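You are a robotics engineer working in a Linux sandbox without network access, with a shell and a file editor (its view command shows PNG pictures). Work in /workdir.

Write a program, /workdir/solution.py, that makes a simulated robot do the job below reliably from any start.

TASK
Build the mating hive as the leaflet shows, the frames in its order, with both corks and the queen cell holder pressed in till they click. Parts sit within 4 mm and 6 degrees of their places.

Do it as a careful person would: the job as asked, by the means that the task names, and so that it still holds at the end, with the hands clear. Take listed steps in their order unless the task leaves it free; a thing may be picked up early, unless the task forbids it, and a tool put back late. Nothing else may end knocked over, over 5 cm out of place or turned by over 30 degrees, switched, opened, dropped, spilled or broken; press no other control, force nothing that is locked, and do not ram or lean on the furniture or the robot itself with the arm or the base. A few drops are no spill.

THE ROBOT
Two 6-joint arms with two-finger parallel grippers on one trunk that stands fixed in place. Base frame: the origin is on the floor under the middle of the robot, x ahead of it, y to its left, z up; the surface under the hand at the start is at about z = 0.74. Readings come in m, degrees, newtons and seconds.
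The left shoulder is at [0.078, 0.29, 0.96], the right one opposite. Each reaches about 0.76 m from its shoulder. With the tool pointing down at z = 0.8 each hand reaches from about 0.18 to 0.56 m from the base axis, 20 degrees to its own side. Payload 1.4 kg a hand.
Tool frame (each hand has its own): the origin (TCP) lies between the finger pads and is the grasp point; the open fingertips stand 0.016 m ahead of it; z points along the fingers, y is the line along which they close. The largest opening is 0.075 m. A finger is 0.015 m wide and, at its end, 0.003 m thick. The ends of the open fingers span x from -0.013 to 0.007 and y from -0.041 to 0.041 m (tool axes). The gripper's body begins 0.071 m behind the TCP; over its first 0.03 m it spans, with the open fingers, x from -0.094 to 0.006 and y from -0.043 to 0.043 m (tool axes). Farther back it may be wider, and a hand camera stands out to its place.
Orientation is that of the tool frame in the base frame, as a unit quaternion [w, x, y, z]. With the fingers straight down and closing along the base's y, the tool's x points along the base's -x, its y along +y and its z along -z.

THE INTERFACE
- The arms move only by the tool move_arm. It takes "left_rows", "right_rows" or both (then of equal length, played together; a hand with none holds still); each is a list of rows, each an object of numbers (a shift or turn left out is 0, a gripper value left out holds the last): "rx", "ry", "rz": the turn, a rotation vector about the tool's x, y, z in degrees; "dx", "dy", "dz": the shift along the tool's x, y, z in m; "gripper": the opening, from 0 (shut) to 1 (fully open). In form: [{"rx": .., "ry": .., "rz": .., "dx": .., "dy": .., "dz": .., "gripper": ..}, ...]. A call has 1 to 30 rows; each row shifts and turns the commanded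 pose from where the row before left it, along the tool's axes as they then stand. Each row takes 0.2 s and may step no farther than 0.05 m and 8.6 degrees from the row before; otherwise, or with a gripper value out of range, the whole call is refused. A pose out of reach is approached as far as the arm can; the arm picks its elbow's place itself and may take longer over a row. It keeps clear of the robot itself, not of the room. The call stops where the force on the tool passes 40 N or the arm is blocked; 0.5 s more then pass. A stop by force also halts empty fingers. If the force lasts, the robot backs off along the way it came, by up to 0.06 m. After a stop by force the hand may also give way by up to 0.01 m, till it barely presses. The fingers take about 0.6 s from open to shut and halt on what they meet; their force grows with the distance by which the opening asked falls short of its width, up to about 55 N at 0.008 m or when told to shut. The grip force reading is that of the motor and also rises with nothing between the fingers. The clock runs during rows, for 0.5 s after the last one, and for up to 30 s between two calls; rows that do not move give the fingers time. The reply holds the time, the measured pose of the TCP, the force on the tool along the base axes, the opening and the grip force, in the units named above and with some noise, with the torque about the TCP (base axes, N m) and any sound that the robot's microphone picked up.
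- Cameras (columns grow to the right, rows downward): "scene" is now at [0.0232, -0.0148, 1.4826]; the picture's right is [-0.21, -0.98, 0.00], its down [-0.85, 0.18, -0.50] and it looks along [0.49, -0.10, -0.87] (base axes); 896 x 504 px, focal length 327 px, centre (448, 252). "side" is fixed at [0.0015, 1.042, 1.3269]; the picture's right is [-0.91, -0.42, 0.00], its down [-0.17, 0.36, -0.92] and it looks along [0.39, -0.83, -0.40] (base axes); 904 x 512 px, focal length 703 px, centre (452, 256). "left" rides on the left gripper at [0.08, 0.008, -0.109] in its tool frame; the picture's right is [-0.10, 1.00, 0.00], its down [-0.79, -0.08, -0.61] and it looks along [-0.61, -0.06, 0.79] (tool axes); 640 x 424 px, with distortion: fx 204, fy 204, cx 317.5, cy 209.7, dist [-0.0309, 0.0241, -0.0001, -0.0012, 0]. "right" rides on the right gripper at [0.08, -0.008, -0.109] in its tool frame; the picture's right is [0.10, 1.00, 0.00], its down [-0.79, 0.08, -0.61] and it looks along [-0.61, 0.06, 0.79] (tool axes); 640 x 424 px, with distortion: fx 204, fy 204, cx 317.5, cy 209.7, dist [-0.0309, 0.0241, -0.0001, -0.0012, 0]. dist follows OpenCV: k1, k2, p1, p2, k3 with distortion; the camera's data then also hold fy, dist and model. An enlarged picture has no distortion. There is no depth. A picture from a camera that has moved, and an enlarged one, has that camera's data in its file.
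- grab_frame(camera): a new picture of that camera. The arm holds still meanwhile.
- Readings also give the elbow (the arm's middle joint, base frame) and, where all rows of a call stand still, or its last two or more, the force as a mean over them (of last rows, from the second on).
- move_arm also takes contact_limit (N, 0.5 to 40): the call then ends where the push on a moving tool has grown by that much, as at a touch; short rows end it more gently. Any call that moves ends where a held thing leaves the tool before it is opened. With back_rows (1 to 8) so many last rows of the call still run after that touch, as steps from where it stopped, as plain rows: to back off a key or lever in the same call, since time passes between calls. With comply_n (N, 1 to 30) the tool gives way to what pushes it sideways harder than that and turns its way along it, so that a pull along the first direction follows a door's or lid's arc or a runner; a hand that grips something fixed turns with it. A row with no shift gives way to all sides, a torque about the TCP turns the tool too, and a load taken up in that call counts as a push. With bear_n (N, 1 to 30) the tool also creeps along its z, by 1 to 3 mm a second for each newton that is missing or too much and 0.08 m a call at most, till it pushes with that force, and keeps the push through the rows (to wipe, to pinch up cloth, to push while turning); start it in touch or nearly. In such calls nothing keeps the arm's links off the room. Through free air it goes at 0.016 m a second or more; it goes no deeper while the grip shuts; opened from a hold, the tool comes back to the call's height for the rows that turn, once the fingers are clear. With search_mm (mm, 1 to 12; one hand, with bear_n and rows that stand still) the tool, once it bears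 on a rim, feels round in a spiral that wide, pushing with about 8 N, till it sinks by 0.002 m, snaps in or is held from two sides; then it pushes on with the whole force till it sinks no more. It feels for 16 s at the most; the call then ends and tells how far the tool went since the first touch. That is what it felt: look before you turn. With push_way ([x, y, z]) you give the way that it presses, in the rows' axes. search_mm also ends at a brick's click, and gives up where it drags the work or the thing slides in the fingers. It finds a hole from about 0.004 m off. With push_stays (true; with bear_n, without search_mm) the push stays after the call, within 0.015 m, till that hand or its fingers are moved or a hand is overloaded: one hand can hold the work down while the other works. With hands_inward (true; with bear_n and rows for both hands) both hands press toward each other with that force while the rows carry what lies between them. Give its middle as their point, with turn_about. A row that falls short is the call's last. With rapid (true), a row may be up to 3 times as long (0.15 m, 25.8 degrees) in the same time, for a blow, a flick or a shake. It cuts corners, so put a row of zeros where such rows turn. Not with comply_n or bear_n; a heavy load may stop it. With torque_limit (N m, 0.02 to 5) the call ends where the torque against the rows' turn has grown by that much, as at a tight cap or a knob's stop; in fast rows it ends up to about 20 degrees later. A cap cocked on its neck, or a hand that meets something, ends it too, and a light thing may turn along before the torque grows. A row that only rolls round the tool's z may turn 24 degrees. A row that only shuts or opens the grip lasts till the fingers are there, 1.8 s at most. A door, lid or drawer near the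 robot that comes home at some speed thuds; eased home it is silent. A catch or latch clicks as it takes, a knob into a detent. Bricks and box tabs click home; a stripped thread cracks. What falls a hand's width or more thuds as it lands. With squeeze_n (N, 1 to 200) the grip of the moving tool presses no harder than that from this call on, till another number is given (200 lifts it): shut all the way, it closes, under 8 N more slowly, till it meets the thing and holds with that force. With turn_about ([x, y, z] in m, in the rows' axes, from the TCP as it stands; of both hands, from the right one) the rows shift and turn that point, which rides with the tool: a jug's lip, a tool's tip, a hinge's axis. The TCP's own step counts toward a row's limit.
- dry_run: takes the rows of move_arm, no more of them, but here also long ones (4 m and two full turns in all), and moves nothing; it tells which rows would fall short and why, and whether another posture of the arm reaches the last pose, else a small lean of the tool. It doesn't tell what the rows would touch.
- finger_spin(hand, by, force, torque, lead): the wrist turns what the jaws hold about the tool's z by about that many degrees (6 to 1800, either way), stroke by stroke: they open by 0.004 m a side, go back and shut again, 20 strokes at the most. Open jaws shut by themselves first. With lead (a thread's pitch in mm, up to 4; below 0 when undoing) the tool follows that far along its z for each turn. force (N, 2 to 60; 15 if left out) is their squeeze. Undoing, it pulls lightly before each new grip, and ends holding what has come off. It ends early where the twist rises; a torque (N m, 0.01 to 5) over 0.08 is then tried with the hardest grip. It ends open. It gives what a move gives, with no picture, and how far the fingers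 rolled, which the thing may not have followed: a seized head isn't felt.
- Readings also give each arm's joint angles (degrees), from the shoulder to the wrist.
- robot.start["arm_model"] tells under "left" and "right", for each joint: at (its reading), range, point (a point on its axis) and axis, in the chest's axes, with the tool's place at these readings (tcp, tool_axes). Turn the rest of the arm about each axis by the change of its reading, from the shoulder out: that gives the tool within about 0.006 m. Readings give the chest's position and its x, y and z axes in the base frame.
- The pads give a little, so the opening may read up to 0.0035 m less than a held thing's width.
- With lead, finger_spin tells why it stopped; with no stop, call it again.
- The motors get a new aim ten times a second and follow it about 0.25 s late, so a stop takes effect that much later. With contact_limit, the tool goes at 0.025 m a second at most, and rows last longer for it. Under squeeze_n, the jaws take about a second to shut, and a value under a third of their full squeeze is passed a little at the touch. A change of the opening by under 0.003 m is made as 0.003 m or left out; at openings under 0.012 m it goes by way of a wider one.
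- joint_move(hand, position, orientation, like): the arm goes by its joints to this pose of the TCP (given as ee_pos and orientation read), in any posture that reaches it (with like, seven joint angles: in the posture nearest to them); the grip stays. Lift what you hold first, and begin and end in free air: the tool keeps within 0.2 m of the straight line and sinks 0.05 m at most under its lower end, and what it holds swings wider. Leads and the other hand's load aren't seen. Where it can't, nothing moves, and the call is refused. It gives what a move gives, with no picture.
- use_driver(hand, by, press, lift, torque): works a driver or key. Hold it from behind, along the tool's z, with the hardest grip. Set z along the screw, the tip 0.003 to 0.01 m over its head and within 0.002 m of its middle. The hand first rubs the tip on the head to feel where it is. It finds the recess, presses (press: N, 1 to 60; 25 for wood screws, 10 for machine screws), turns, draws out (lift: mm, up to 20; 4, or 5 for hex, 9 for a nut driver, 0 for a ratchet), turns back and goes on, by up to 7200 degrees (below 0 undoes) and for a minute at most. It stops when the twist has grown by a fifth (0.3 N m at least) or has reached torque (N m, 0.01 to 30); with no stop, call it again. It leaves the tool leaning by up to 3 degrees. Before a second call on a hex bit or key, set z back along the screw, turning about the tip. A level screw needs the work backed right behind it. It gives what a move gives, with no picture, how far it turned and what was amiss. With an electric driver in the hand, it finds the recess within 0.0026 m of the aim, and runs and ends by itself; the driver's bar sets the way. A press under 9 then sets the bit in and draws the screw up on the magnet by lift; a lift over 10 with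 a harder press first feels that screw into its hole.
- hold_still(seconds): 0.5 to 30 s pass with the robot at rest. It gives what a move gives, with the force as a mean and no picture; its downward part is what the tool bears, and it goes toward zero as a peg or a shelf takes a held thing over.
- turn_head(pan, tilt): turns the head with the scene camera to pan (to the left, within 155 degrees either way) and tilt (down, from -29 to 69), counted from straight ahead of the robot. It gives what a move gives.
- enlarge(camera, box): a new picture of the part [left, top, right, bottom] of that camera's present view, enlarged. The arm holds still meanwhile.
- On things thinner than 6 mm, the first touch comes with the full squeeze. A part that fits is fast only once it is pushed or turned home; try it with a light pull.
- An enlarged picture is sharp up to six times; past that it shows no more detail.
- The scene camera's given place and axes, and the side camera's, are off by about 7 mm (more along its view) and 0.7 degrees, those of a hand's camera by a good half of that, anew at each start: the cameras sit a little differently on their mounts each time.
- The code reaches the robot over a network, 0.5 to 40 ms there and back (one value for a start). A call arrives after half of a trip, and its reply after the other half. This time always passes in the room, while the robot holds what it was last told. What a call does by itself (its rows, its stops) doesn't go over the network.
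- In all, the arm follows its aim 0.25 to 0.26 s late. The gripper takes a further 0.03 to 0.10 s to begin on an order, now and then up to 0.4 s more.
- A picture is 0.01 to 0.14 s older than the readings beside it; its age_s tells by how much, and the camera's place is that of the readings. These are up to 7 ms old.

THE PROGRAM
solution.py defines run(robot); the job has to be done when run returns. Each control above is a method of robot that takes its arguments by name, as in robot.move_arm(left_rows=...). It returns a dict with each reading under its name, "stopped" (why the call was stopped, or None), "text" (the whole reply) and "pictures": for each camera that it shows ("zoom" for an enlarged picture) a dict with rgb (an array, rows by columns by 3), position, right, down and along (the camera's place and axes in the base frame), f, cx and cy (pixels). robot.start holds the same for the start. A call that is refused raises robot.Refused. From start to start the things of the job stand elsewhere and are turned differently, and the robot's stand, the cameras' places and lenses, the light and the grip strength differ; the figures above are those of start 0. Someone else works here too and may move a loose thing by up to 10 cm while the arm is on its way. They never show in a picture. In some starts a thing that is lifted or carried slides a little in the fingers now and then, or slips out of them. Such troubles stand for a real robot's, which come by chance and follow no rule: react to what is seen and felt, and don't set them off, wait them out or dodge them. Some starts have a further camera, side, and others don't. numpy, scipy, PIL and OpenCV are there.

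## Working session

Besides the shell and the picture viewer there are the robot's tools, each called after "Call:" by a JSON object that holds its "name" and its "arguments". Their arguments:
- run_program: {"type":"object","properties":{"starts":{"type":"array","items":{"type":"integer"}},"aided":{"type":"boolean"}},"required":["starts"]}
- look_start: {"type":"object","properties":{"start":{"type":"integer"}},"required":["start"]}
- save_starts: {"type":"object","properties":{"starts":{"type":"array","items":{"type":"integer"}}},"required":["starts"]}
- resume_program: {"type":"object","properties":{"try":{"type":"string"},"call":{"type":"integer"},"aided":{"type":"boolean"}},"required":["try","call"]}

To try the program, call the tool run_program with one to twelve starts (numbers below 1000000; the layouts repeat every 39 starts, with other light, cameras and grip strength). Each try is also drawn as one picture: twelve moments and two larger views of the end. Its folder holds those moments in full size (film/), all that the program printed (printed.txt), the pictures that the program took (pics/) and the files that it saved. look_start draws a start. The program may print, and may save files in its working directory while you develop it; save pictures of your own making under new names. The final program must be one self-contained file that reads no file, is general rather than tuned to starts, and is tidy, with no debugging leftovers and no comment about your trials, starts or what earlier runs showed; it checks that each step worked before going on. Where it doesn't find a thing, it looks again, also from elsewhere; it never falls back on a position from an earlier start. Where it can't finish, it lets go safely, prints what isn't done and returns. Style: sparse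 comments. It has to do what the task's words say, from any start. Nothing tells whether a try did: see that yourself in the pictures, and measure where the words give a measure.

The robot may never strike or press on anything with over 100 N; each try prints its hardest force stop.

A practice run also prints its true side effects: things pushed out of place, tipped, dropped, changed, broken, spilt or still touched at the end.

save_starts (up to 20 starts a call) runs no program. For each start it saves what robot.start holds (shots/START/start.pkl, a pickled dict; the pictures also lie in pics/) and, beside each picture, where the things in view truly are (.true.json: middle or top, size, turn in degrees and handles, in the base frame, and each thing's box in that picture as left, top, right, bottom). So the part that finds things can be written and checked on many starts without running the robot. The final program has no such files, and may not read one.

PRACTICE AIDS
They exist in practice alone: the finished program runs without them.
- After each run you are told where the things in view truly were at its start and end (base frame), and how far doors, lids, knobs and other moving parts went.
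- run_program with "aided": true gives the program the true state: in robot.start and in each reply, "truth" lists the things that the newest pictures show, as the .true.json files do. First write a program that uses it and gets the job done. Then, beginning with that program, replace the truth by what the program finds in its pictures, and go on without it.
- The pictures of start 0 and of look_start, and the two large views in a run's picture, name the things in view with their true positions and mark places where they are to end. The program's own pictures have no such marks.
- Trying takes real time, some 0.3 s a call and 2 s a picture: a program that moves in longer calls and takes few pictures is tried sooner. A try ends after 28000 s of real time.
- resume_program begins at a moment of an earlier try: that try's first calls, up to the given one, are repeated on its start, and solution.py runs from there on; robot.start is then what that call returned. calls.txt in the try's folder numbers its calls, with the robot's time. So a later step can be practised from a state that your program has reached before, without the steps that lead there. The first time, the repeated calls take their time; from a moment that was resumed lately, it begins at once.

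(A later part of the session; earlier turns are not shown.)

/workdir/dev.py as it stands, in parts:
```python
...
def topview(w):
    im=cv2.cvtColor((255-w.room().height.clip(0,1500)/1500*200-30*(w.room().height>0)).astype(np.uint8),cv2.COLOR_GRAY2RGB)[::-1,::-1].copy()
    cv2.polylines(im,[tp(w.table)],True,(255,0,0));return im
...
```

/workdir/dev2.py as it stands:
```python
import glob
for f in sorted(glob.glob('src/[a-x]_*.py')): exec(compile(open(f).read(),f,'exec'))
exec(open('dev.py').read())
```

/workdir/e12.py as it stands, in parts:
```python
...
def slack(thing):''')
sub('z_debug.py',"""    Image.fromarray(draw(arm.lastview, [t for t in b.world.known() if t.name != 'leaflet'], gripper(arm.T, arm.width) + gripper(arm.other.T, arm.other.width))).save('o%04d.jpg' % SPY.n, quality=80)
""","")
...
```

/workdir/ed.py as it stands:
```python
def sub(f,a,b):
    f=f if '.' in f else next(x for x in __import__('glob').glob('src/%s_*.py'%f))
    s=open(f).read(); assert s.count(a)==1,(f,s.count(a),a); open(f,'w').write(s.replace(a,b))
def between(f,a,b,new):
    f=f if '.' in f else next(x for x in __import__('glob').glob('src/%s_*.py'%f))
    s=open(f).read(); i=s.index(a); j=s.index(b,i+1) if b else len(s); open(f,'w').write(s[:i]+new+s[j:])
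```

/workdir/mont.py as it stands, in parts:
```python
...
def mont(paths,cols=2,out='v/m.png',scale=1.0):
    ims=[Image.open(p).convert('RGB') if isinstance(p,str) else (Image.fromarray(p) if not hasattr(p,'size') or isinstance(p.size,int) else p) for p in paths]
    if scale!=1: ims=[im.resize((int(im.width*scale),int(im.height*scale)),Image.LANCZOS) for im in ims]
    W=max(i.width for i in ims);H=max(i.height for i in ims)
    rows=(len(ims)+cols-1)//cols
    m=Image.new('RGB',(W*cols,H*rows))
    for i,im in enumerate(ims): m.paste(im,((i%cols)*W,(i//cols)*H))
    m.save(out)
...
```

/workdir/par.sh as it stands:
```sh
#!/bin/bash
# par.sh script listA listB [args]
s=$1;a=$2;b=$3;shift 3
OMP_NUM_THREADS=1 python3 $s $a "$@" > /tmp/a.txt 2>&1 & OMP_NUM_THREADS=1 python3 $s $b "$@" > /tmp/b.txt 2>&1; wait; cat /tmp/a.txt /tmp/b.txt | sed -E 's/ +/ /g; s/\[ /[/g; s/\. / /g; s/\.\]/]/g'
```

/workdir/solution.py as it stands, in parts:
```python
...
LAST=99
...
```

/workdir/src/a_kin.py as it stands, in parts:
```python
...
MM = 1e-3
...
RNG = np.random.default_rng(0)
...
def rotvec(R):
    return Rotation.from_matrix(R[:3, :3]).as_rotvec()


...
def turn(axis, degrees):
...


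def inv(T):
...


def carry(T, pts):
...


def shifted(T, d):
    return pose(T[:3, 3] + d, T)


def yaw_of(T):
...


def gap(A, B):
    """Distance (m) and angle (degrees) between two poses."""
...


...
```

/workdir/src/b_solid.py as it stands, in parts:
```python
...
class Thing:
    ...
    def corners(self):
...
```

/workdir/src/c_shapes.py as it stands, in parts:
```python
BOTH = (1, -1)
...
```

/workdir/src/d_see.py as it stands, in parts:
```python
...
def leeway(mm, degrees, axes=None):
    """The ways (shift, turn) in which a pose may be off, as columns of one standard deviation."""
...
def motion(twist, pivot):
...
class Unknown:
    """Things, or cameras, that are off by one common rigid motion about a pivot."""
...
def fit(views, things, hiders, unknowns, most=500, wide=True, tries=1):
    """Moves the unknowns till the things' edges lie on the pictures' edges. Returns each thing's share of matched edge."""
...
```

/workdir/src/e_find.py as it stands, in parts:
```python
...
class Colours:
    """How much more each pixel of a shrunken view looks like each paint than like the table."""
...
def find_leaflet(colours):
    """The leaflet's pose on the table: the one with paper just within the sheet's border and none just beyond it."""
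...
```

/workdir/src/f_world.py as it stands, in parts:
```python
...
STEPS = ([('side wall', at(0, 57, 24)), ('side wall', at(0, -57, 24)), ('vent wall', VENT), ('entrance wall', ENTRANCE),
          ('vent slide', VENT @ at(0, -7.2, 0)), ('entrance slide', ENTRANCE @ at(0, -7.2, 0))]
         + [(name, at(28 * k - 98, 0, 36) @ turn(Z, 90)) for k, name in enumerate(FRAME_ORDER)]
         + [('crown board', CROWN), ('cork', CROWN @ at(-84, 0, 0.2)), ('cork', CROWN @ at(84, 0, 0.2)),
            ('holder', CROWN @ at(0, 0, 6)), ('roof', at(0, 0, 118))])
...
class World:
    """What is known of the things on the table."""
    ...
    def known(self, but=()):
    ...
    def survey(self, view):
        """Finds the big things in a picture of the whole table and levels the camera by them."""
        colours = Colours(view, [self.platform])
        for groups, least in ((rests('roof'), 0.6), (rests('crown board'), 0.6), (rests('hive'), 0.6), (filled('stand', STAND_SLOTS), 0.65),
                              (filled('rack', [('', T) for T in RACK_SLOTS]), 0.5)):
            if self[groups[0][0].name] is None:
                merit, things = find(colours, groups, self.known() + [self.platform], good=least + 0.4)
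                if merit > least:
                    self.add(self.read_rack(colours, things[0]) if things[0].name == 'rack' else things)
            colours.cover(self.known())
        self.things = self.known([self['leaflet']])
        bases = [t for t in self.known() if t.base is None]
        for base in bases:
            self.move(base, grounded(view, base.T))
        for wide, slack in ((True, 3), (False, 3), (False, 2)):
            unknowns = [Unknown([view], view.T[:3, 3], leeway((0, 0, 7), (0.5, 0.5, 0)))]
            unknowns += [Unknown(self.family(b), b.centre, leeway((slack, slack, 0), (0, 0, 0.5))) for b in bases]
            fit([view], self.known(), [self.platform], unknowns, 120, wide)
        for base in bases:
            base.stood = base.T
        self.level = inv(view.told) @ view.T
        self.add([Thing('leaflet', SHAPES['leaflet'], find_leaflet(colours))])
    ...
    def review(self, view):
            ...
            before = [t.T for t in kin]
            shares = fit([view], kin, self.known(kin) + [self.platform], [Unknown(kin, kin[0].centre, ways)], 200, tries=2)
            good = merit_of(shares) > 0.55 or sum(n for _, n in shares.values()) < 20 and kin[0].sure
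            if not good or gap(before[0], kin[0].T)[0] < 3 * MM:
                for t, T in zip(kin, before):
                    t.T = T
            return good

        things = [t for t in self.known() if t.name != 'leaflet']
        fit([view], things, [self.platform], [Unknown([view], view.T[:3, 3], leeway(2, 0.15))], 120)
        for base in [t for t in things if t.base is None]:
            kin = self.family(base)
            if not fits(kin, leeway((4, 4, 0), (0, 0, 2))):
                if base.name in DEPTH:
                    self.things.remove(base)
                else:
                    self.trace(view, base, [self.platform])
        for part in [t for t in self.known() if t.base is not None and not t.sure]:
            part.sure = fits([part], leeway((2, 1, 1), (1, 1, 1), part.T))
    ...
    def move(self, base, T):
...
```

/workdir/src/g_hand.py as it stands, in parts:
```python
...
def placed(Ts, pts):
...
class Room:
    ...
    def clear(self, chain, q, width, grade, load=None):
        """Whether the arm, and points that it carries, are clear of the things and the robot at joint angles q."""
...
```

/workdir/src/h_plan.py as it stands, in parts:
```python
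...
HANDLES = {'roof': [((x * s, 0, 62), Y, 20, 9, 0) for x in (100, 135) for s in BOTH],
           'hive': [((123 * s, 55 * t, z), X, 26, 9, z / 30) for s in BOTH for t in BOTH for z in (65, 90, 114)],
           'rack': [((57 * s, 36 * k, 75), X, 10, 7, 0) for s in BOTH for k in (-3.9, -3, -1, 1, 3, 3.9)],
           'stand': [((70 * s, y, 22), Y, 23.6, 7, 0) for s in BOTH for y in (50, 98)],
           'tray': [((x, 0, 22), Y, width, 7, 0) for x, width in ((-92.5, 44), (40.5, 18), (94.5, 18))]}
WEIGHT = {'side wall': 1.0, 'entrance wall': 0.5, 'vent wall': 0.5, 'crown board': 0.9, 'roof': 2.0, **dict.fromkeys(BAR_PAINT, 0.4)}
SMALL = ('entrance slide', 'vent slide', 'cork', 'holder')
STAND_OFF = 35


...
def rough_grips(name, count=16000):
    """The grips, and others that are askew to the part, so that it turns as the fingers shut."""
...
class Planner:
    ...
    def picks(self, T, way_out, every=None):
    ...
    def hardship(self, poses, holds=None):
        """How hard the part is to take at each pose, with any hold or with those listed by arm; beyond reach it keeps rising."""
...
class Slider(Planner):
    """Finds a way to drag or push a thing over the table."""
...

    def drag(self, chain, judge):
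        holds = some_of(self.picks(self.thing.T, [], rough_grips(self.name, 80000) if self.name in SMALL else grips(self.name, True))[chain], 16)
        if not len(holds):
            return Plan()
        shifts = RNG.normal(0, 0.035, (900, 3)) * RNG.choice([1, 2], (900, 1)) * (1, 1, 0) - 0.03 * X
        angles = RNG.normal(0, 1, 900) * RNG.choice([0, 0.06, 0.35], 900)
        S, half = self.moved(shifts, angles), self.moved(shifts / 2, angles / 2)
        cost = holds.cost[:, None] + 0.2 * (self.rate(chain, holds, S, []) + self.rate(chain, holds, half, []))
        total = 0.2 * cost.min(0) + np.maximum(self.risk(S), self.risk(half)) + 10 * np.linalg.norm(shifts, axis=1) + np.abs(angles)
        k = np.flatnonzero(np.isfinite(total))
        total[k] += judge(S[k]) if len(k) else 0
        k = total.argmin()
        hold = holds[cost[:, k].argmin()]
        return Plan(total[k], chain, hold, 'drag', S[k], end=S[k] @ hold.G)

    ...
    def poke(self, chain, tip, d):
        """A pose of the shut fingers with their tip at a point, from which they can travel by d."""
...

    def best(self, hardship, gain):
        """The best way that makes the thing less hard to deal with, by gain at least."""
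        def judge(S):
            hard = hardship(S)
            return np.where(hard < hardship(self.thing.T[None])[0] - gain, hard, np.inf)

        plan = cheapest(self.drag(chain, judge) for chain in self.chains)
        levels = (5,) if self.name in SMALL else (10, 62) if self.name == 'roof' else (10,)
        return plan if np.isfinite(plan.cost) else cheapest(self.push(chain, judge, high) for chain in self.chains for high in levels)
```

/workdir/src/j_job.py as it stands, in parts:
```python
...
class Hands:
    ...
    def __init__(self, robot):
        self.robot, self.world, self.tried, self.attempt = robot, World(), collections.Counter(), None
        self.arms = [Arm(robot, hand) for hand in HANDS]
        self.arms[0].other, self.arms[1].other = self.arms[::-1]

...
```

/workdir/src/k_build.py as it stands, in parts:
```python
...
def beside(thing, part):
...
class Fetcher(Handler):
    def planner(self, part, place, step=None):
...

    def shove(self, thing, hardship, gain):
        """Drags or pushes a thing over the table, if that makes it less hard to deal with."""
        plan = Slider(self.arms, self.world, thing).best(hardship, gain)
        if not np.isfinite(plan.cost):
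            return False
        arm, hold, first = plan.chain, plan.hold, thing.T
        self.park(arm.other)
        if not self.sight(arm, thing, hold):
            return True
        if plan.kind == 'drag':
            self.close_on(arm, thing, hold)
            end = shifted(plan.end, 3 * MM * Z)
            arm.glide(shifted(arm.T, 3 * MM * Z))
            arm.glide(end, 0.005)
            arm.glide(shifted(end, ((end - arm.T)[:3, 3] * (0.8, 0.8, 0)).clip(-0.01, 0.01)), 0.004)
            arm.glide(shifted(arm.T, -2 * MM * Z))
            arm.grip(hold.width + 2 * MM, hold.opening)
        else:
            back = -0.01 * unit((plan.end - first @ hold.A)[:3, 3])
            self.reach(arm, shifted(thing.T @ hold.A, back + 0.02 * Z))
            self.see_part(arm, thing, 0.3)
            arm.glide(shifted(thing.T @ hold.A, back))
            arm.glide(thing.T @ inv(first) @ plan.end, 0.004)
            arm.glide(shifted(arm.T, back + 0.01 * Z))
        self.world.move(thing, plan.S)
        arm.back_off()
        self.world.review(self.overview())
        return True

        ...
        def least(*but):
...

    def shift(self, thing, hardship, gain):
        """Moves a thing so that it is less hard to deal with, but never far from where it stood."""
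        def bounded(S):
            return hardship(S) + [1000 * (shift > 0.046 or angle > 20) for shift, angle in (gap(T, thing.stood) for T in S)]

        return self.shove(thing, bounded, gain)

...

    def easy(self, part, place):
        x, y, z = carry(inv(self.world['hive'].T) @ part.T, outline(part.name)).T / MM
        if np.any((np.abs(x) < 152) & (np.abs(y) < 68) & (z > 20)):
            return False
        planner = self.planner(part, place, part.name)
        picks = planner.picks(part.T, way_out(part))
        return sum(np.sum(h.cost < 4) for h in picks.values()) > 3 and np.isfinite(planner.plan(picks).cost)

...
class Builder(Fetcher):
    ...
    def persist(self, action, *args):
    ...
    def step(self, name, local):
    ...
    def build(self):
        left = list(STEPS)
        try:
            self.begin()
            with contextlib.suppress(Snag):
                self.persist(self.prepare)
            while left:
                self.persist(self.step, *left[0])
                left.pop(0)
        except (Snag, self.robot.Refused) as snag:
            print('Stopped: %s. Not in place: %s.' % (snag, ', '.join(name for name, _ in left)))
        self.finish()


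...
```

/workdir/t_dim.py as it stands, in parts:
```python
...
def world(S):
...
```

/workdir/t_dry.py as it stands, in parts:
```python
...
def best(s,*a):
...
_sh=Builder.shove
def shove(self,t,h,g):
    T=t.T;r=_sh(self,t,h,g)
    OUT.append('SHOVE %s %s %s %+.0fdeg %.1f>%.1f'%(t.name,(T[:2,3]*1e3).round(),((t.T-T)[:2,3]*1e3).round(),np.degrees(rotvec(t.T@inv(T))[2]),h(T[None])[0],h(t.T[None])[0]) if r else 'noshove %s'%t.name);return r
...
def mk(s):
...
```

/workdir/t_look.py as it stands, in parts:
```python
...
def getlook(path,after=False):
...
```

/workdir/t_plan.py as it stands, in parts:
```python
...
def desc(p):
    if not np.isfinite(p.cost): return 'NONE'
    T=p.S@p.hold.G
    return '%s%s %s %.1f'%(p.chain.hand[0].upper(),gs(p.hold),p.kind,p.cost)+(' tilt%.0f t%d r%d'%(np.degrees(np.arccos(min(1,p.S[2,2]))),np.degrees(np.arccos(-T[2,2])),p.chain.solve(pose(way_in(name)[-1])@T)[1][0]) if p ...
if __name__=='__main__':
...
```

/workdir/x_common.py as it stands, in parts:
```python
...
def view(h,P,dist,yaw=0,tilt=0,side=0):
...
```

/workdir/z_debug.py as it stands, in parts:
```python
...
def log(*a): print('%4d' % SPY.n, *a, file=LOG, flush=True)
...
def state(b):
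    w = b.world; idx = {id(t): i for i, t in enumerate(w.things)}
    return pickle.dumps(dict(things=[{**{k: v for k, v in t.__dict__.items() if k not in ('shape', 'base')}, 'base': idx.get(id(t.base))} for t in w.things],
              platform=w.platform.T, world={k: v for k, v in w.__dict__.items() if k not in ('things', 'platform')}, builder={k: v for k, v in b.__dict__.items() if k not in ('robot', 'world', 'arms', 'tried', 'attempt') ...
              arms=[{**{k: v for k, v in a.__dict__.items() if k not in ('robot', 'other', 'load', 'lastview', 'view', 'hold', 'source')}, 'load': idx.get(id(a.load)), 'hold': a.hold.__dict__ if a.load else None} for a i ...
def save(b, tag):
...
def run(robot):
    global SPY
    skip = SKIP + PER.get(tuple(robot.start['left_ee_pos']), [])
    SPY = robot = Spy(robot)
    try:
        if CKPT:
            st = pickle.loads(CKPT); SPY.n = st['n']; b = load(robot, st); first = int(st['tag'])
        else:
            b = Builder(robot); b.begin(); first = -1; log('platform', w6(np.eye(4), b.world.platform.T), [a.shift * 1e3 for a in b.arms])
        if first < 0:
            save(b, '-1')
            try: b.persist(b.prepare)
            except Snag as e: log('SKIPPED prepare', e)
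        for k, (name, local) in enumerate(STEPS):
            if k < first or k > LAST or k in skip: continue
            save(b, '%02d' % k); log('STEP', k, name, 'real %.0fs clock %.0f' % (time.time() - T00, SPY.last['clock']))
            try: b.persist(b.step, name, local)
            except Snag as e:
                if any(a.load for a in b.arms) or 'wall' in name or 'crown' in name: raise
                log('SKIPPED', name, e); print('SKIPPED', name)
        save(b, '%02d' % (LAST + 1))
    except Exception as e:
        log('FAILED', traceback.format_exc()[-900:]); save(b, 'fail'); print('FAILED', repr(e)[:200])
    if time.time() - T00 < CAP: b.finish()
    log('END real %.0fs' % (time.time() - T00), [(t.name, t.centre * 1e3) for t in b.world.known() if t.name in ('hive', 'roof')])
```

View /tmp/m.jpg

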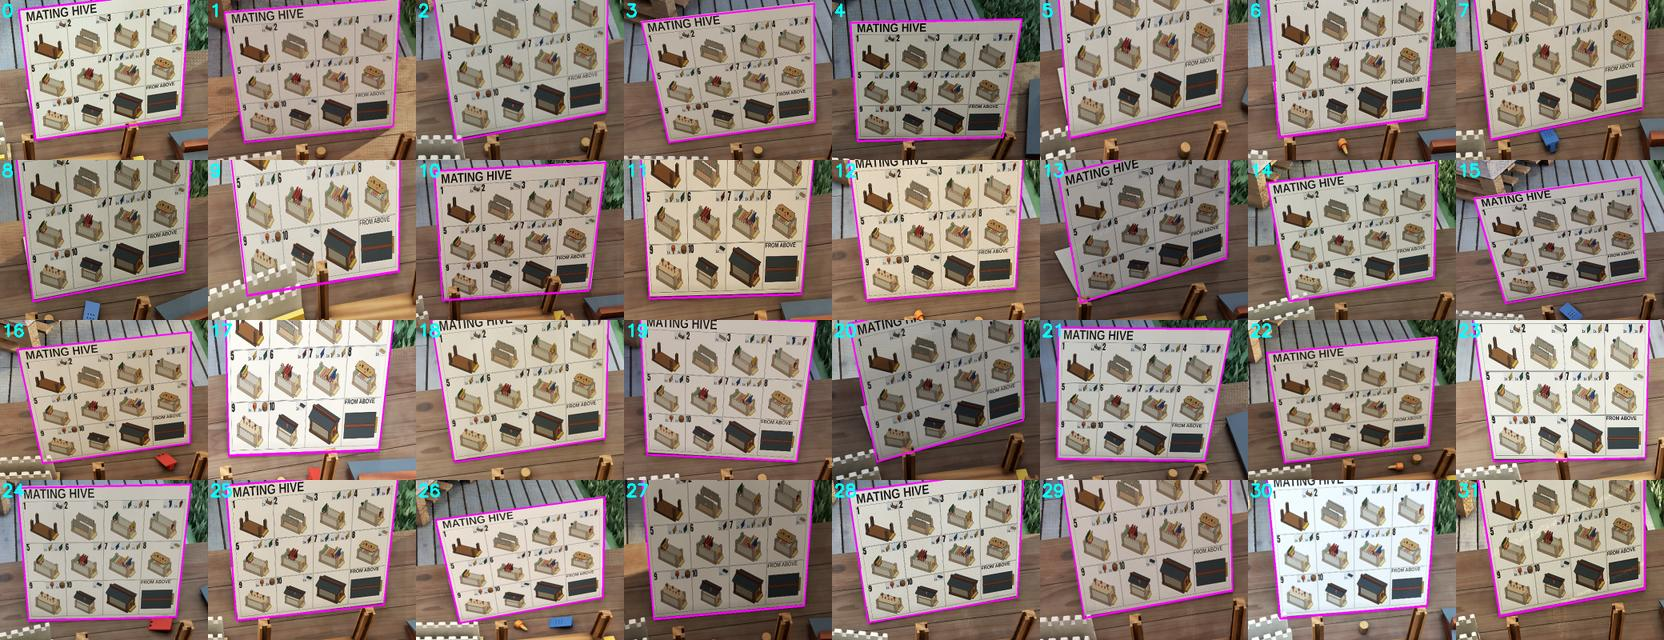

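```bash
cd /workdir && python3 - <<'E'
from ed import *
sub('f',"        self.things = self.known([self['leaflet']])\n        bases","        bases")
sub('f',"        colours = Colours(view, [self.platform])\n        for groups","        colours, self.things = Colours(view, [self.platform]), self.known([self['leaflet']])\n        for groups")
sub('f',"""        things = [t for t in self.known() if t.name != 'leaflet']
        fit([view], things, [self.platform], [Unknown([view], view.T[:3, 3], leeway(2, 0.15))], 120)
""","""        things = self.known([self['leaflet']])
        fit([view], things, [self.platform], [Unknown([view], view.T[:3, 3], leeway(2, 0.15))], 120)
        self['leaflet'].T = find_leaflet(Colours(view, things + [self.platform]))
""")
E
./par.sh t_world.py 20,21,22,23,24,25,8 26,27,28,29,30,31,5 | grep -v platform | cut -c1-130; time ./par.sh t_dry.py 28,20,21,22,23,24 25,26,27,29,30,31 | cut -c1-330
```

```text
20 hive [490 -191] -90 err [1.2 1.4 -0 ] [1.3 0.5 0.1] missing ['holder'] unsure [] 21s
21 hive [439 -293] -90 err [0.3 2.7 -0 ] [1.4 0.5 0.1] missing [] unsure ['holder'] 15s
22 hive [450 -249] -90 err [-8.7 8.7 -0 ] [1.6 0.5 0.1] missing [] unsure [] 26s
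23 hive [489 -81] -89 err [3.4 -8.4 -0 ] [2.6 1.1 0.1] missing [] unsure [] 16s
24 hive [442 -199] -90 err [-2.9 8.3 -0.1] [0.9 0.5 0.2] missing ['holder'] unsure [] 16s
25 hive [488 -232] -90 err [4.1 -7.2 -0 ] [2.3 0.9 0.1] missing [] unsure [] 12s
8 hive [440 -136] -89 err [2 -3.2 -0 ] [2.4 1.1 0.2] missing [] unsure [] 12s
26 hive [438 -189] -90 err [2.8 0.1 -0 ] [0.7 0.7 0.1] missing [] unsure [] 18s
27 hive [483 -151] -91 err [4.4 10 -0 ] [3.2 1.3 0.1] missing [] unsure [] 14s
28 hive [434 -230] -90 err [5.6 -9.4 -0 ] [0.7 0.6 0.1] missing ['holder'] unsure [] 29s
29 hive [549 -83] -89 err [-6.4 -6 -0 ] [2.7 1.2 0.1] missing [] unsure [] 14s
30 hive [542 -192] -90 err [-3.2 0.9 -0.1] [2 0.7 0.1] missing [] unsure ['vent slide'] 33s
31 hive [595 -92] -90 err [-5 1.2 -0 ] [0.7 1 0.1] missing [] unsure [] 18s
5 hive [493 -284] -89 err [0.3 -4.8 -0 ] [4 2 0.1] missing [] unsure [] 14s
== start 28 [0.43 -0.23]
prepare FETCH vent slide [209 -376]->[406 -434] R(0,-1,54)x set down 10.4 h2.8 > FETCH entrance slide [295 -196]->[325 -422] R(0,0,26)x set down 8.7 h1.2 > FETCH cork [177 -119]->[518 -445] R(0,0,18)y set down 13.0 h4.5 52 6 18s 
== start 20 [0.49 -0.19]
== start 21 [0.44 -0.29]
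holder NONE > None > noshove holder 0 0 15s FAIL no way to get at the holder @['advance']
== start 22 [0.45 -0.25]
prepare FETCH holder [562 -272]->[357 -422] R(3,0,11)y set down 12.9 h1.9 14 1 3s 
== start 23 [0.49 -0.08]
prepare FETCH cork [245 255]->[254 -80] L(0,0,13)y set down 8.5 h2.8 13 1 5s 
roof NONE > NONE > push > SHOVE roof [647 -441] [-95 32] +0deg 50.7>1.3 > R(0,0,62)y place 1.3 tilt0 t30 r14 29 6 12s 
== start 24 [0.44 -0.2 ]
<string>:15: RuntimeWarning: invalid value encountered in arccos
== start 25 [0.49 -0.23]
Traceback (most recent call last):
 File "/workdir/t_dry.py", line 65, in <module>
 b.step(nm,P) if k>=0 else b.prepare()
 ~~~~~~^^^^^^
 File "src/k_build.py", line 327, in step
 self.advance(part, parent, local)
 ~~~~~~~~~~~~^^^^^^^^^^^^^^^^^^^^^
 File "src/k_build.py", line 219, in advance
 plan = planner.plan(planner.picks(part.T, way_out(part)) if arm is None else {arm: arm.hold[None]})
 File "/workdir/t_dry.py", line 34, in plan
 if 'easy' not in [f.name for f in traceback.extract_stack()]: OUT.append(desc(p))
 ~~~~^^^
 File "<string>", line 15, in desc
ValueError: cannot convert float NaN to integer
real	3m16.281s
user	3m36.456s
sys	0m1.940s
```

```bash
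cd /workdir && sed -i 's/np.degrees(np.arccos(-T\[2,2\]))/np.degrees(np.arccos(min(1,-T[2,2])))/' t_plan.py && cat > t_21.py <<'E'
exec(open('t_dry.py').read().rsplit("if __name__",1)[0])
b=mk(21);w=b.world;h=w['holder']
print(h.T, w.platform.T[:3,3], yaw_of(w.platform.T), w['rack'].T[:3,3], yaw_of(w['rack'].T), (w['rack'].corners.min(0),w['rack'].corners.max(0)))
im=topview(w)[400:850,250:950]; 
a=np.array(Image.open('ws/21.jpg').resize((1400,525)))
mont([a,cv2.resize(im,None,fx=1.2,fy=1.2)],1,'/tmp/m.jpg')
E
python3 t_21.py
```

```text
[[-0.14  0.64  0.76  0.19]
 [-0.11 -0.77  0.63  0.02]
 [ 0.98  0.01  0.18  0.75]
 [ 0.    0.    0.    1.  ]] [-0.  0.  0.] -0.2952491420634616 [0.3  0.06 0.74] 176.21678327884268 (array([ 0.23, -0.09,  0.74]), array([0.38, 0.21, 0.82]))
```

View /tmp/m.jpg

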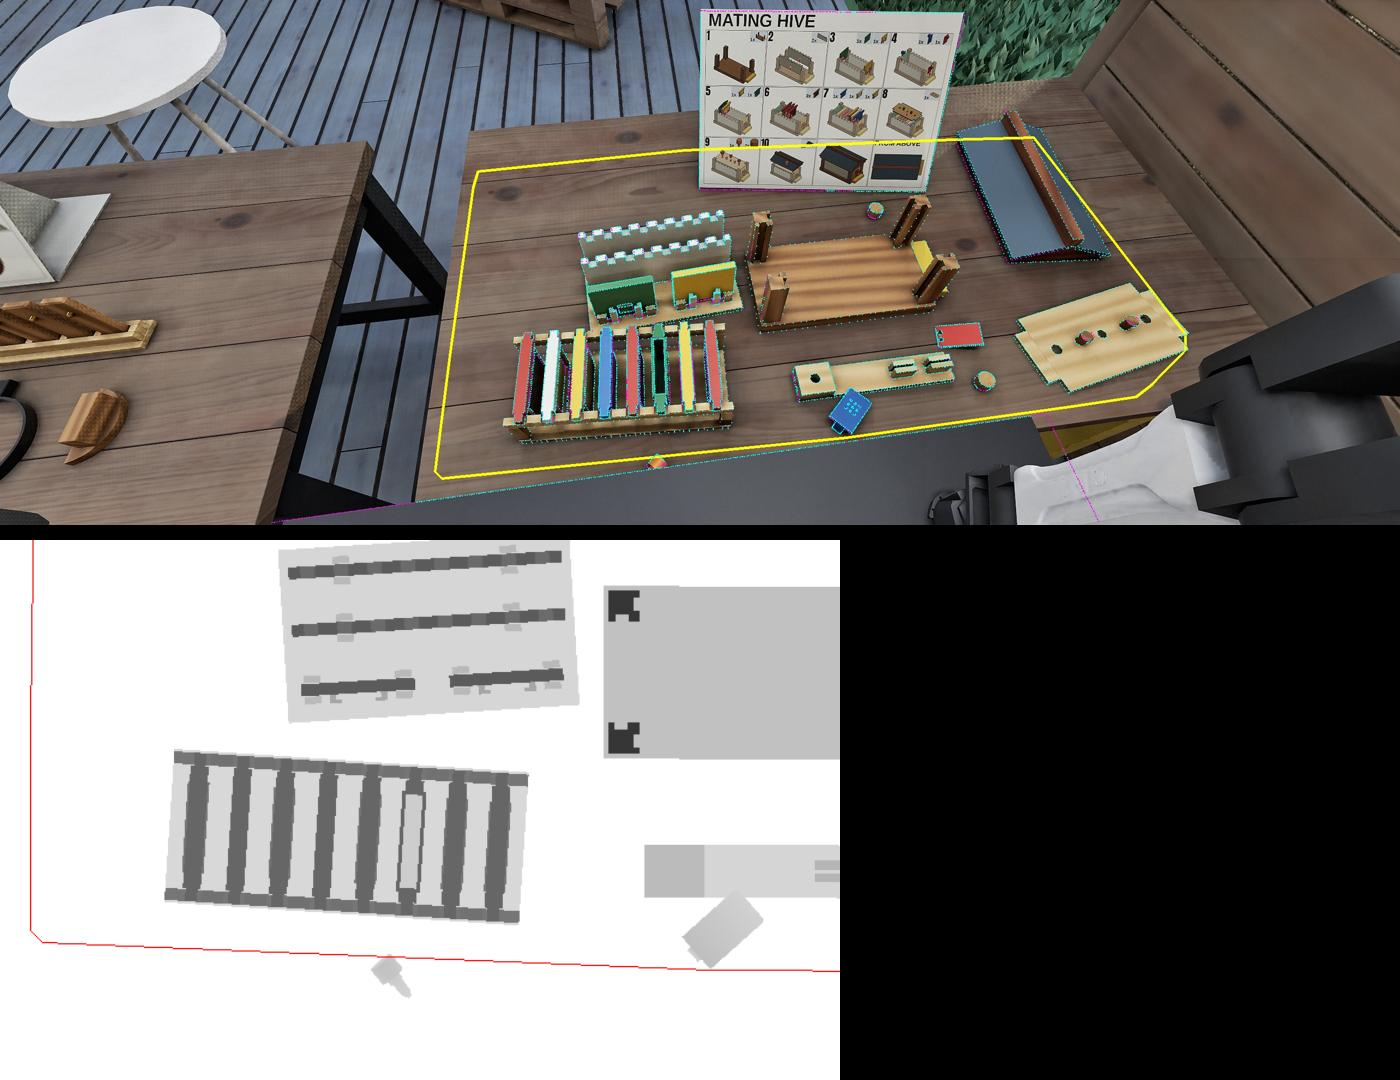

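```bash
cd /workdir && cat > t_21.py <<'E'
exec(open('t_dry.py').read().rsplit("if __name__",1)[0])
for yaw in map(int,sys.argv[1].split(',')):
    b=mk(21);w=b.world;h=w['holder'];hive=w['hive']
    head=h.T[:3,3].copy(); h.T=motion(np.r_[0,0,0,0,0,np.radians(yaw)],head)@h.T
    for nm,P in STEPS[:17]:
        part=[t for t in w.things if t.name==nm and not t.home][0]; part.T=hive.T@P;part.base=hive;part.home=True
    OUT.clear(); t0=time.time()
    _st=Builder.shift_to
    def st(s,thing,site): OUT.append('site %s %s %.0f'%(thing.name,((site-thing.T)[:2,3]*1e3).round(),np.degrees(rotvec(site@inv(thing.T))[2]))); return _st(s,thing,site)
    Builder.shift_to=st
    try: b.step(*STEPS[17])
    except Snag as e: OUT.append('FAIL')
    Builder.shift_to=_st
    print(yaw,h.name,' > '.join(OUT),'%.0fs'%(time.time()-t0),flush=True)
E
./par.sh t_21.py 0,45,90,135 180,225,270,315 | cut -c1-400; python3 - <<'E'
exec(open('/workdir/t_look.py').read())
b,arm,v,d=getlook('runs/017_start21/l0033.pkl',True); print(b.world['holder'].T)
E
grep -h "holder" shots/21/pics/*.true.json | head -c 300
```

```text
0 holder NONE > None > noshove holder > FAIL 31s
45 holder NONE > None > noshove holder > site rack [41 0] -0 > drag > SHOVE rack [302 61] [38 -4] +0deg 58.0>7.6 > NONE > None > noshove holder > site rack [3 4] -0 > None > noshove rack > site rack [3 4] 8 > drag > SHOVE rack [340 56] [-0 8] +9deg 28.6>8.0 > L(5,3,10)y set down 23.9 > R(2,0,12)y place 6.3 tilt0 t30 r18 72s
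90 holder NONE > None > noshove holder > FAIL 13s
135 holder NONE > None > noshove holder > FAIL 16s
180 holder NONE > None > noshove holder > FAIL 32s
225 holder NONE > None > noshove holder > FAIL 14s
270 holder NONE > None > noshove holder > FAIL 15s
315 holder NONE > None > noshove holder > FAIL 14s
[[-0.13 -0.69  0.71  0.19]
 [ 0.1  -0.72 -0.68  0.03]
 [ 0.99 -0.02  0.16  0.75]
 [ 0.    0.    0.    1.  ]]
```

```bash
cd /workdir && cat > t_21b.py <<'E'
exec(open('t_dry.py').read().rsplit("if __name__",1)[0])
for yaw in map(int,sys.argv[1].split(',')):
    b=mk(21);w=b.world;h=w['holder'];hive=w['hive']
    head=h.T[:3,3].copy(); h.T=motion(np.r_[0,0,0,0,0,np.radians(yaw)],head)@h.T
    for nm,P in STEPS[:17]:
        part=[t for t in w.things if t.name==nm and not t.home][0]; part.T=hive.T@P;part.base=hive;part.home=True
    r=w['rack'];T0=r.T;out=[]
    for dx in (0,20,41,55,70,90,120,300):
        r.T=shifted(T0,dx*MM*X); pl=b.planner(h,hive.T@STEPS[17][1])
        c=np.concatenate([x.cost for x in pl.picks(h.T,[0.03*Z],rough_grips('holder')).values()])
        sl=Slider(b.arms,w,h)
        pk=sum(sl.poke(a,h.T[:3,3]*(1,1,0)+(0,0.02*s,0.746),np.array((0,-0.05*s,0))) is not None for a in b.arms for s in BOTH)
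        out.append('%d:%d/%.1f p%d'%(dx,len(c),c.min() if len(c) else 99,pk))
    print(yaw,(h.T[:3,3]*1e3).round(),h.T[:2,2].round(1),*out,flush=True)
E
./par.sh t_21b.py 0,45,90,135 180,225,270,315 | cut -c1-400; grep -n "def holder_shape" -A5 src/c_shapes.py;  grep -n "def rack_shape" -A8 src/c_shapes.py
```

```text
0 [186 22 751] [0.8 0.6] 0:0/99.0 p0 20:0/99.0 p0 41:0/99.0 p0 55:2/8.9 p1 70:12/5.2 p2 90:48/0.8 p3 120:72/0.8 p2 300:74/0.8 p3
45 [186 22 751] [0.1 1 ] 0:0/99.0 p0 20:0/99.0 p0 41:1/3.2 p0 55:5/3.2 p0 70:5/3.2 p1 90:6/3.2 p1 120:6/3.2 p0 300:6/3.2 p1
90 [186 22 751] [-0.6 0.8] 0:0/99.0 p0 20:0/99.0 p0 41:0/99.0 p1 55:0/99.0 p1 70:4/6.9 p2 90:8/3.9 p2 120:8/3.9 p3 300:8/3.9 p2
135 [186 22 751] [-1 0.1] 0:0/99.0 p0 20:0/99.0 p0 41:0/99.0 p0 55:10/3.4 p2 70:14/2.7 p4 90:20/1.5 p4 120:20/0.8 p4 300:20/0.8 p4
180 [186 22 751] [-0.8 -0.6] 0:0/99.0 p0 20:0/99.0 p0 41:0/99.0 p0 55:0/99.0 p0 70:0/99.0 p1 90:4/3.9 p2 120:4/3.9 p3 300:4/3.9 p3
225 [186 22 751] [-0.1 -1 ] 0:0/99.0 p0 20:0/99.0 p0 41:0/99.0 p0 55:4/3.2 p0 70:4/3.2 p1 90:4/3.2 p1 120:4/3.2 p0 300:4/3.2 p0
270 [186 22 751] [0.6 -0.8] 0:0/99.0 p0 20:0/99.0 p0 41:0/99.0 p0 55:0/99.0 p1 70:4/7.7 p2 90:31/3.2 p2 120:51/1.6 p2 300:51/1.6 p2
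315 [186 22 751] [1 -0.1] 0:0/99.0 p0 20:0/99.0 p0 41:0/99.0 p0 55:0/99.0 p2 70:14/2.7 p3 90:68/1.5 p4 120:99/0.8 p4 300:107/0.8 p4
103:def holder_shape():
104-    return Shape([peg(0, 0, ((21.6, 0), (21.6, 15.4)), 'orange'), peg(0, 0, ((12, -5.6), (12, 0)), 'orange'),
105-                  peg(0, 0, ((9.7, -5.6), (8, -18.6), (3, -23)), 'cell')])
106-
107-
108-def leaflet_shape():
62:def rack_shape():
63-    solids = [block(128, 296, (0, 6.5), 'pine')]
64-    for s in BOTH:
65-        solids += [block(span(s, 52, 62), 296, (67, 80), 'pine')]
66-        solids += [block(span(s, 52, 62), span(t, 133, 148), (6.5, 67), 'pine') for t in BOTH]
67-        solids += [block(span(s, 52, 62), (36 * k - 9, 36 * k + 9), (80, 84), 'pine') for k in range(-3, 4)]
68-    return Shape(solids)
69-
70-
```

```bash
cd /workdir && python3 - <<'E'
from ed import *
between('k','    def shift(self, thing, hardship, gain):','    def easy(self, part, place):','''    def shift(self, thing, hardship, gain, site=None):
        """Moves a thing so that it is less hard to deal with, but no farther from where it stood than is allowed, or than a site."""
        def bounded(S):
            return hardship(S) + [1000 * (shift > limit or angle > 20) for shift, angle in (gap(T, thing.stood) for T in S)]

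        limit = 0.046 if site is None else max(0.046, gap(site, thing.stood)[0] + 0.005)
        return self.shove(thing, bounded, gain, site)

    def shift_to(self, thing, site):
        ends = 0.14 * np.outer(BOTH, Y if thing.name == 'rack' else X)
        return self.shift(thing, lambda S: np.linalg.norm(placed(S, ends) - carry(site, ends), axis=(1, 2)) / MM, 12, site)

    def make_room(self, part, place):
        """Moves a thing that stands too close to a part: a little, or else for a while."""
        world, options = self.world, []
        for thing, far in itertools.product(world.known([part]), (0.041, 0.07, 0.095)):
            if thing.name in (HANDLES if far < 0.05 else FITTINGS) and beside(thing, part):
                now = thing.T
                sites = np.array([shifted(thing.stood @ turn(Z, yaw), far * turn(Z, way)[:3, 0]) for way in range(0, 360, 30) for yaw in (-16, -8, 0, 8, 16)])
                risk = Slider(self.arms, world, thing).risk(sites) + [gap(site, now)[1] / 10 for site in sites]
                for k in np.flatnonzero(risk < risk.min() + 9 + 100 * (far - 0.04)):
                    world.move(thing, sites[k])
                    ease = sum(np.exp(-h.cost / 3).sum() for h in self.planner(part, place).picks(part.T, [], rough_grips(part.name)).values())
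                    options += [(risk[k] / 3 + 50 * far - np.log(ease), thing, sites[k])] if ease else []
                world.move(thing, now)
        self.homes = self.homes or {t: t.stood for t in world.known() if t.name in FITTINGS}
        return any(self.shift_to(thing, site) for _, thing, site in sorted(options, key=lambda o: o[0])[:4])

    def put_back(self):
        """Drags the things that had to make room back to where they stood."""
        for _ in range(3):
            for thing, home in self.homes.items():
                shift, angle = gap(thing.T, home)
                thing.stood = home
                if shift > 0.044 or angle > 24:
                    self.shift_to(thing, home)

''')
sub('k','''    def shove(self, thing, hardship, gain):
        """Drags or pushes a thing over the table, if that makes it less hard to deal with."""
        plan = Slider(self.arms, self.world, thing).best(hardship, gain)''','''    def shove(self, thing, hardship, gain, site=None):
        """Drags or pushes a thing over the table, if that makes it less hard to deal with."""
        plan = Slider(self.arms, self.world, thing).best(hardship, gain, -0.03 * X if site is None else (site - thing.T)[:3, 3])''')
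sub('k','''                left.pop(0)
        except (Snag, self.robot.Refused) as snag:
            print('Stopped: %s. Not in place: %s.' % (snag, ', '.join(name for name, _ in left)))
''','''                left.pop(0)
            self.persist(self.put_back)
        except (Snag, self.robot.Refused) as snag:
            print('Stopped: %s. Not in place: %s.' % (snag, ', '.join(name for name, _ in left) or 'a thing that had to make room'))
''')
sub('j',"self.robot, self.world, self.tried, self.attempt = robot, World(), collections.Counter(), None","self.robot, self.world, self.tried, self.attempt, self.homes = robot, World(), collections.Counter(), None, {}")
sub('h',"    def drag(self, chain, judge):","    def drag(self, chain, judge, drift):")
sub('h',"shifts = RNG.normal(0, 0.035, (900, 3)) * RNG.choice([1, 2], (900, 1)) * (1, 1, 0) - 0.03 * X","shifts = (RNG.normal(0, 0.035, (900, 3)) * RNG.choice([0.3, 1, 1, 2, 2], (900, 1)) + drift) * (1, 1, 0)")
sub('h','''    def best(self, hardship, gain):
        """The best way that makes the thing less hard to deal with, by gain at least."""''','''    def best(self, hardship, gain, drift):
        """The best way that makes the thing less hard to deal with, by gain at least. Drags are sought round a drift."""''')
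sub('h',"self.drag(chain, judge) for","self.drag(chain, judge, drift) for")
sub('h',"SMALL = ('entrance slide', 'vent slide', 'cork', 'holder')\n","SMALL = ('entrance slide', 'vent slide', 'cork', 'holder')\nFITTINGS = ('rack', 'stand', 'tray')\n")
sub('t_dry.py',"def shove(self,t,h,g):\n    T=t.T;r=_sh(self,t,h,g)","def shove(self,t,h,g,*a):\n    T=t.T;r=_sh(self,t,h,g,*a)")
sub('t_21.py',"    except Snag as e: OUT.append('FAIL')\n","    except Snag as e: OUT.append('FAIL')\n    b.put_back()\n")
sub('z_debug.py',"'tried', 'attempt')}","'tried', 'attempt', 'homes')}")
sub('z_debug.py',"        save(b, '%02d' % (LAST + 1))\n","        save(b, '%02d' % (LAST + 1))\n        b.persist(b.put_back)\n")
E
grep -n "stood" src/*.py | cut -c1-170; ./par.sh t_21.py 0,45,90,135 180,225,270,315 | cut -c1-600
```

```text
src/b_solid.py:114:        self.base, self.sure, self.home, self.stood = None, True, False, T
src/f_world.py:144:        things[0].stood = things[0].T
src/f_world.py:165:            base.stood = base.T
src/f_world.py:217:            base.stood = base.T if gap(base.T, base.stood)[0] > 0.052 else base.stood
src/k_build.py:134:        """Moves a thing so that it is less hard to deal with, but no farther from where it stood than is allowed, or than a site."""
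src/k_build.py:136:            return hardship(S) + [1000 * (shift > limit or angle > 20) for shift, angle in (gap(T, thing.stood) for T in S)]
src/k_build.py:138:        limit = 0.046 if site is None else max(0.046, gap(site, thing.stood)[0] + 0.005)
src/k_build.py:151:                sites = np.array([shifted(thing.stood @ turn(Z, yaw), far * turn(Z, way)[:3, 0]) for way in range(0, 360, 30) for yaw in (-16, -8, 0, 8
src/k_build.py:158:        self.homes = self.homes or {t: t.stood for t in world.known() if t.name in FITTINGS}
src/k_build.py:162:        """Drags the things that had to make room back to where they stood."""
src/k_build.py:166:                thing.stood = home
src/k_build.py:193:        world, x = self.world, self.world['hive'].stood[0, 3]
src/k_build.py:196:            world.site = shifted(world['hive'].stood, -0.042 * X)
0 holder NONE > None > noshove holder > site rack [70 0] -8 > drag > SHOVE rack [302 61] [67 4] -9deg 102.8>8.4 > NONE > FETCH holder [183 20]->[259 -102] R(3,0,10)y set down 18.7 h5.2 > R(2,0,12)y place 3.3 tilt0 t30 r18 > site rack [-67 -4] 9 > drag > SHOVE rack [369 64] [-63 -2] +8deg 1100.0>7.3 69s
45 holder NONE > None > noshove holder > site rack [41 0] -0 > drag > SHOVE rack [302 61] [39 0] +0deg 58.0>3.1 > NONE > None > noshove holder > site rack [2 -0] -0 > None > noshove rack > site rack [2 -0] 8 > drag > SHOVE rack [341 61] [0 2] +7deg 27.8>5.4 > L(5,3,10)y set down 23.9 > L(5,0,10)y place 13.9 tilt0 t75 r39 93s
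90 holder NONE > None > noshove holder > site rack [70 -0] -8 > drag > SHOVE rack [302 61] [72 -4] -9deg 102.8>7.0 > NONE > FETCH holder [188 19]->[284 285] L(4,1,9)y set down 20.5 h6.9 > R(2,0,12)y place 2.3 tilt0 t30 r18 > site rack [-72 4] 9 > drag > SHOVE rack [374 57] [-69 5] +7deg 1106.4>7.6 55s
135 holder NONE > None > noshove holder > site rack [70 0] -8 > drag > SHOVE rack [302 61] [68 -3] -8deg 102.8>5.6 > L(4,0,8)y set down 23.1 > L(5,0,10)y place 13.9 tilt0 t75 r39 > site rack [-68 3] 8 > drag > SHOVE rack [370 57] [-67 -1] +8deg 1099.8>5.9 50s
180 holder NONE > None > noshove holder > FAIL 42s
225 holder NONE > None > noshove holder > site rack [61 -35] -8 > drag > SHOVE rack [302 61] [56 -32] -8deg 102.8>7.7 > L(5,-3,8)y set down 23.8 > L(5,0,10)y place 13.9 tilt0 t75 r39 > site rack [-56 32] 8 > drag > SHOVE rack [358 29] [-58 35] +9deg 1095.4>5.5 49s
270 holder NONE > None > noshove holder > site rack [0 95] 16 > drag > SHOVE rack [302 61] [5 96] +16deg 145.2>7.1 > R(3,0,11)y place 3.3 tilt0 t45 r44 > site rack [-5 -96] -16 > drag > SHOVE rack [307 157] [-8 -90] -15deg 1147.2>11.1 53s
315 holder NONE > None > noshove holder > site rack [48 82] 16 > drag > SHOVE rack [302 61] [46 82] +14deg 145.2>6.8 > NONE > FETCH holder [182 23]->[276 -28] L(3,1,9)y set down 18.1 h6.2 > R(2,0,12)y place 3.3 tilt0 t30 r18 > site rack [-46 -82] -14 > drag > SHOVE rack [348 143] [-45 -83] -13deg 1141.5>4.7 57s
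```

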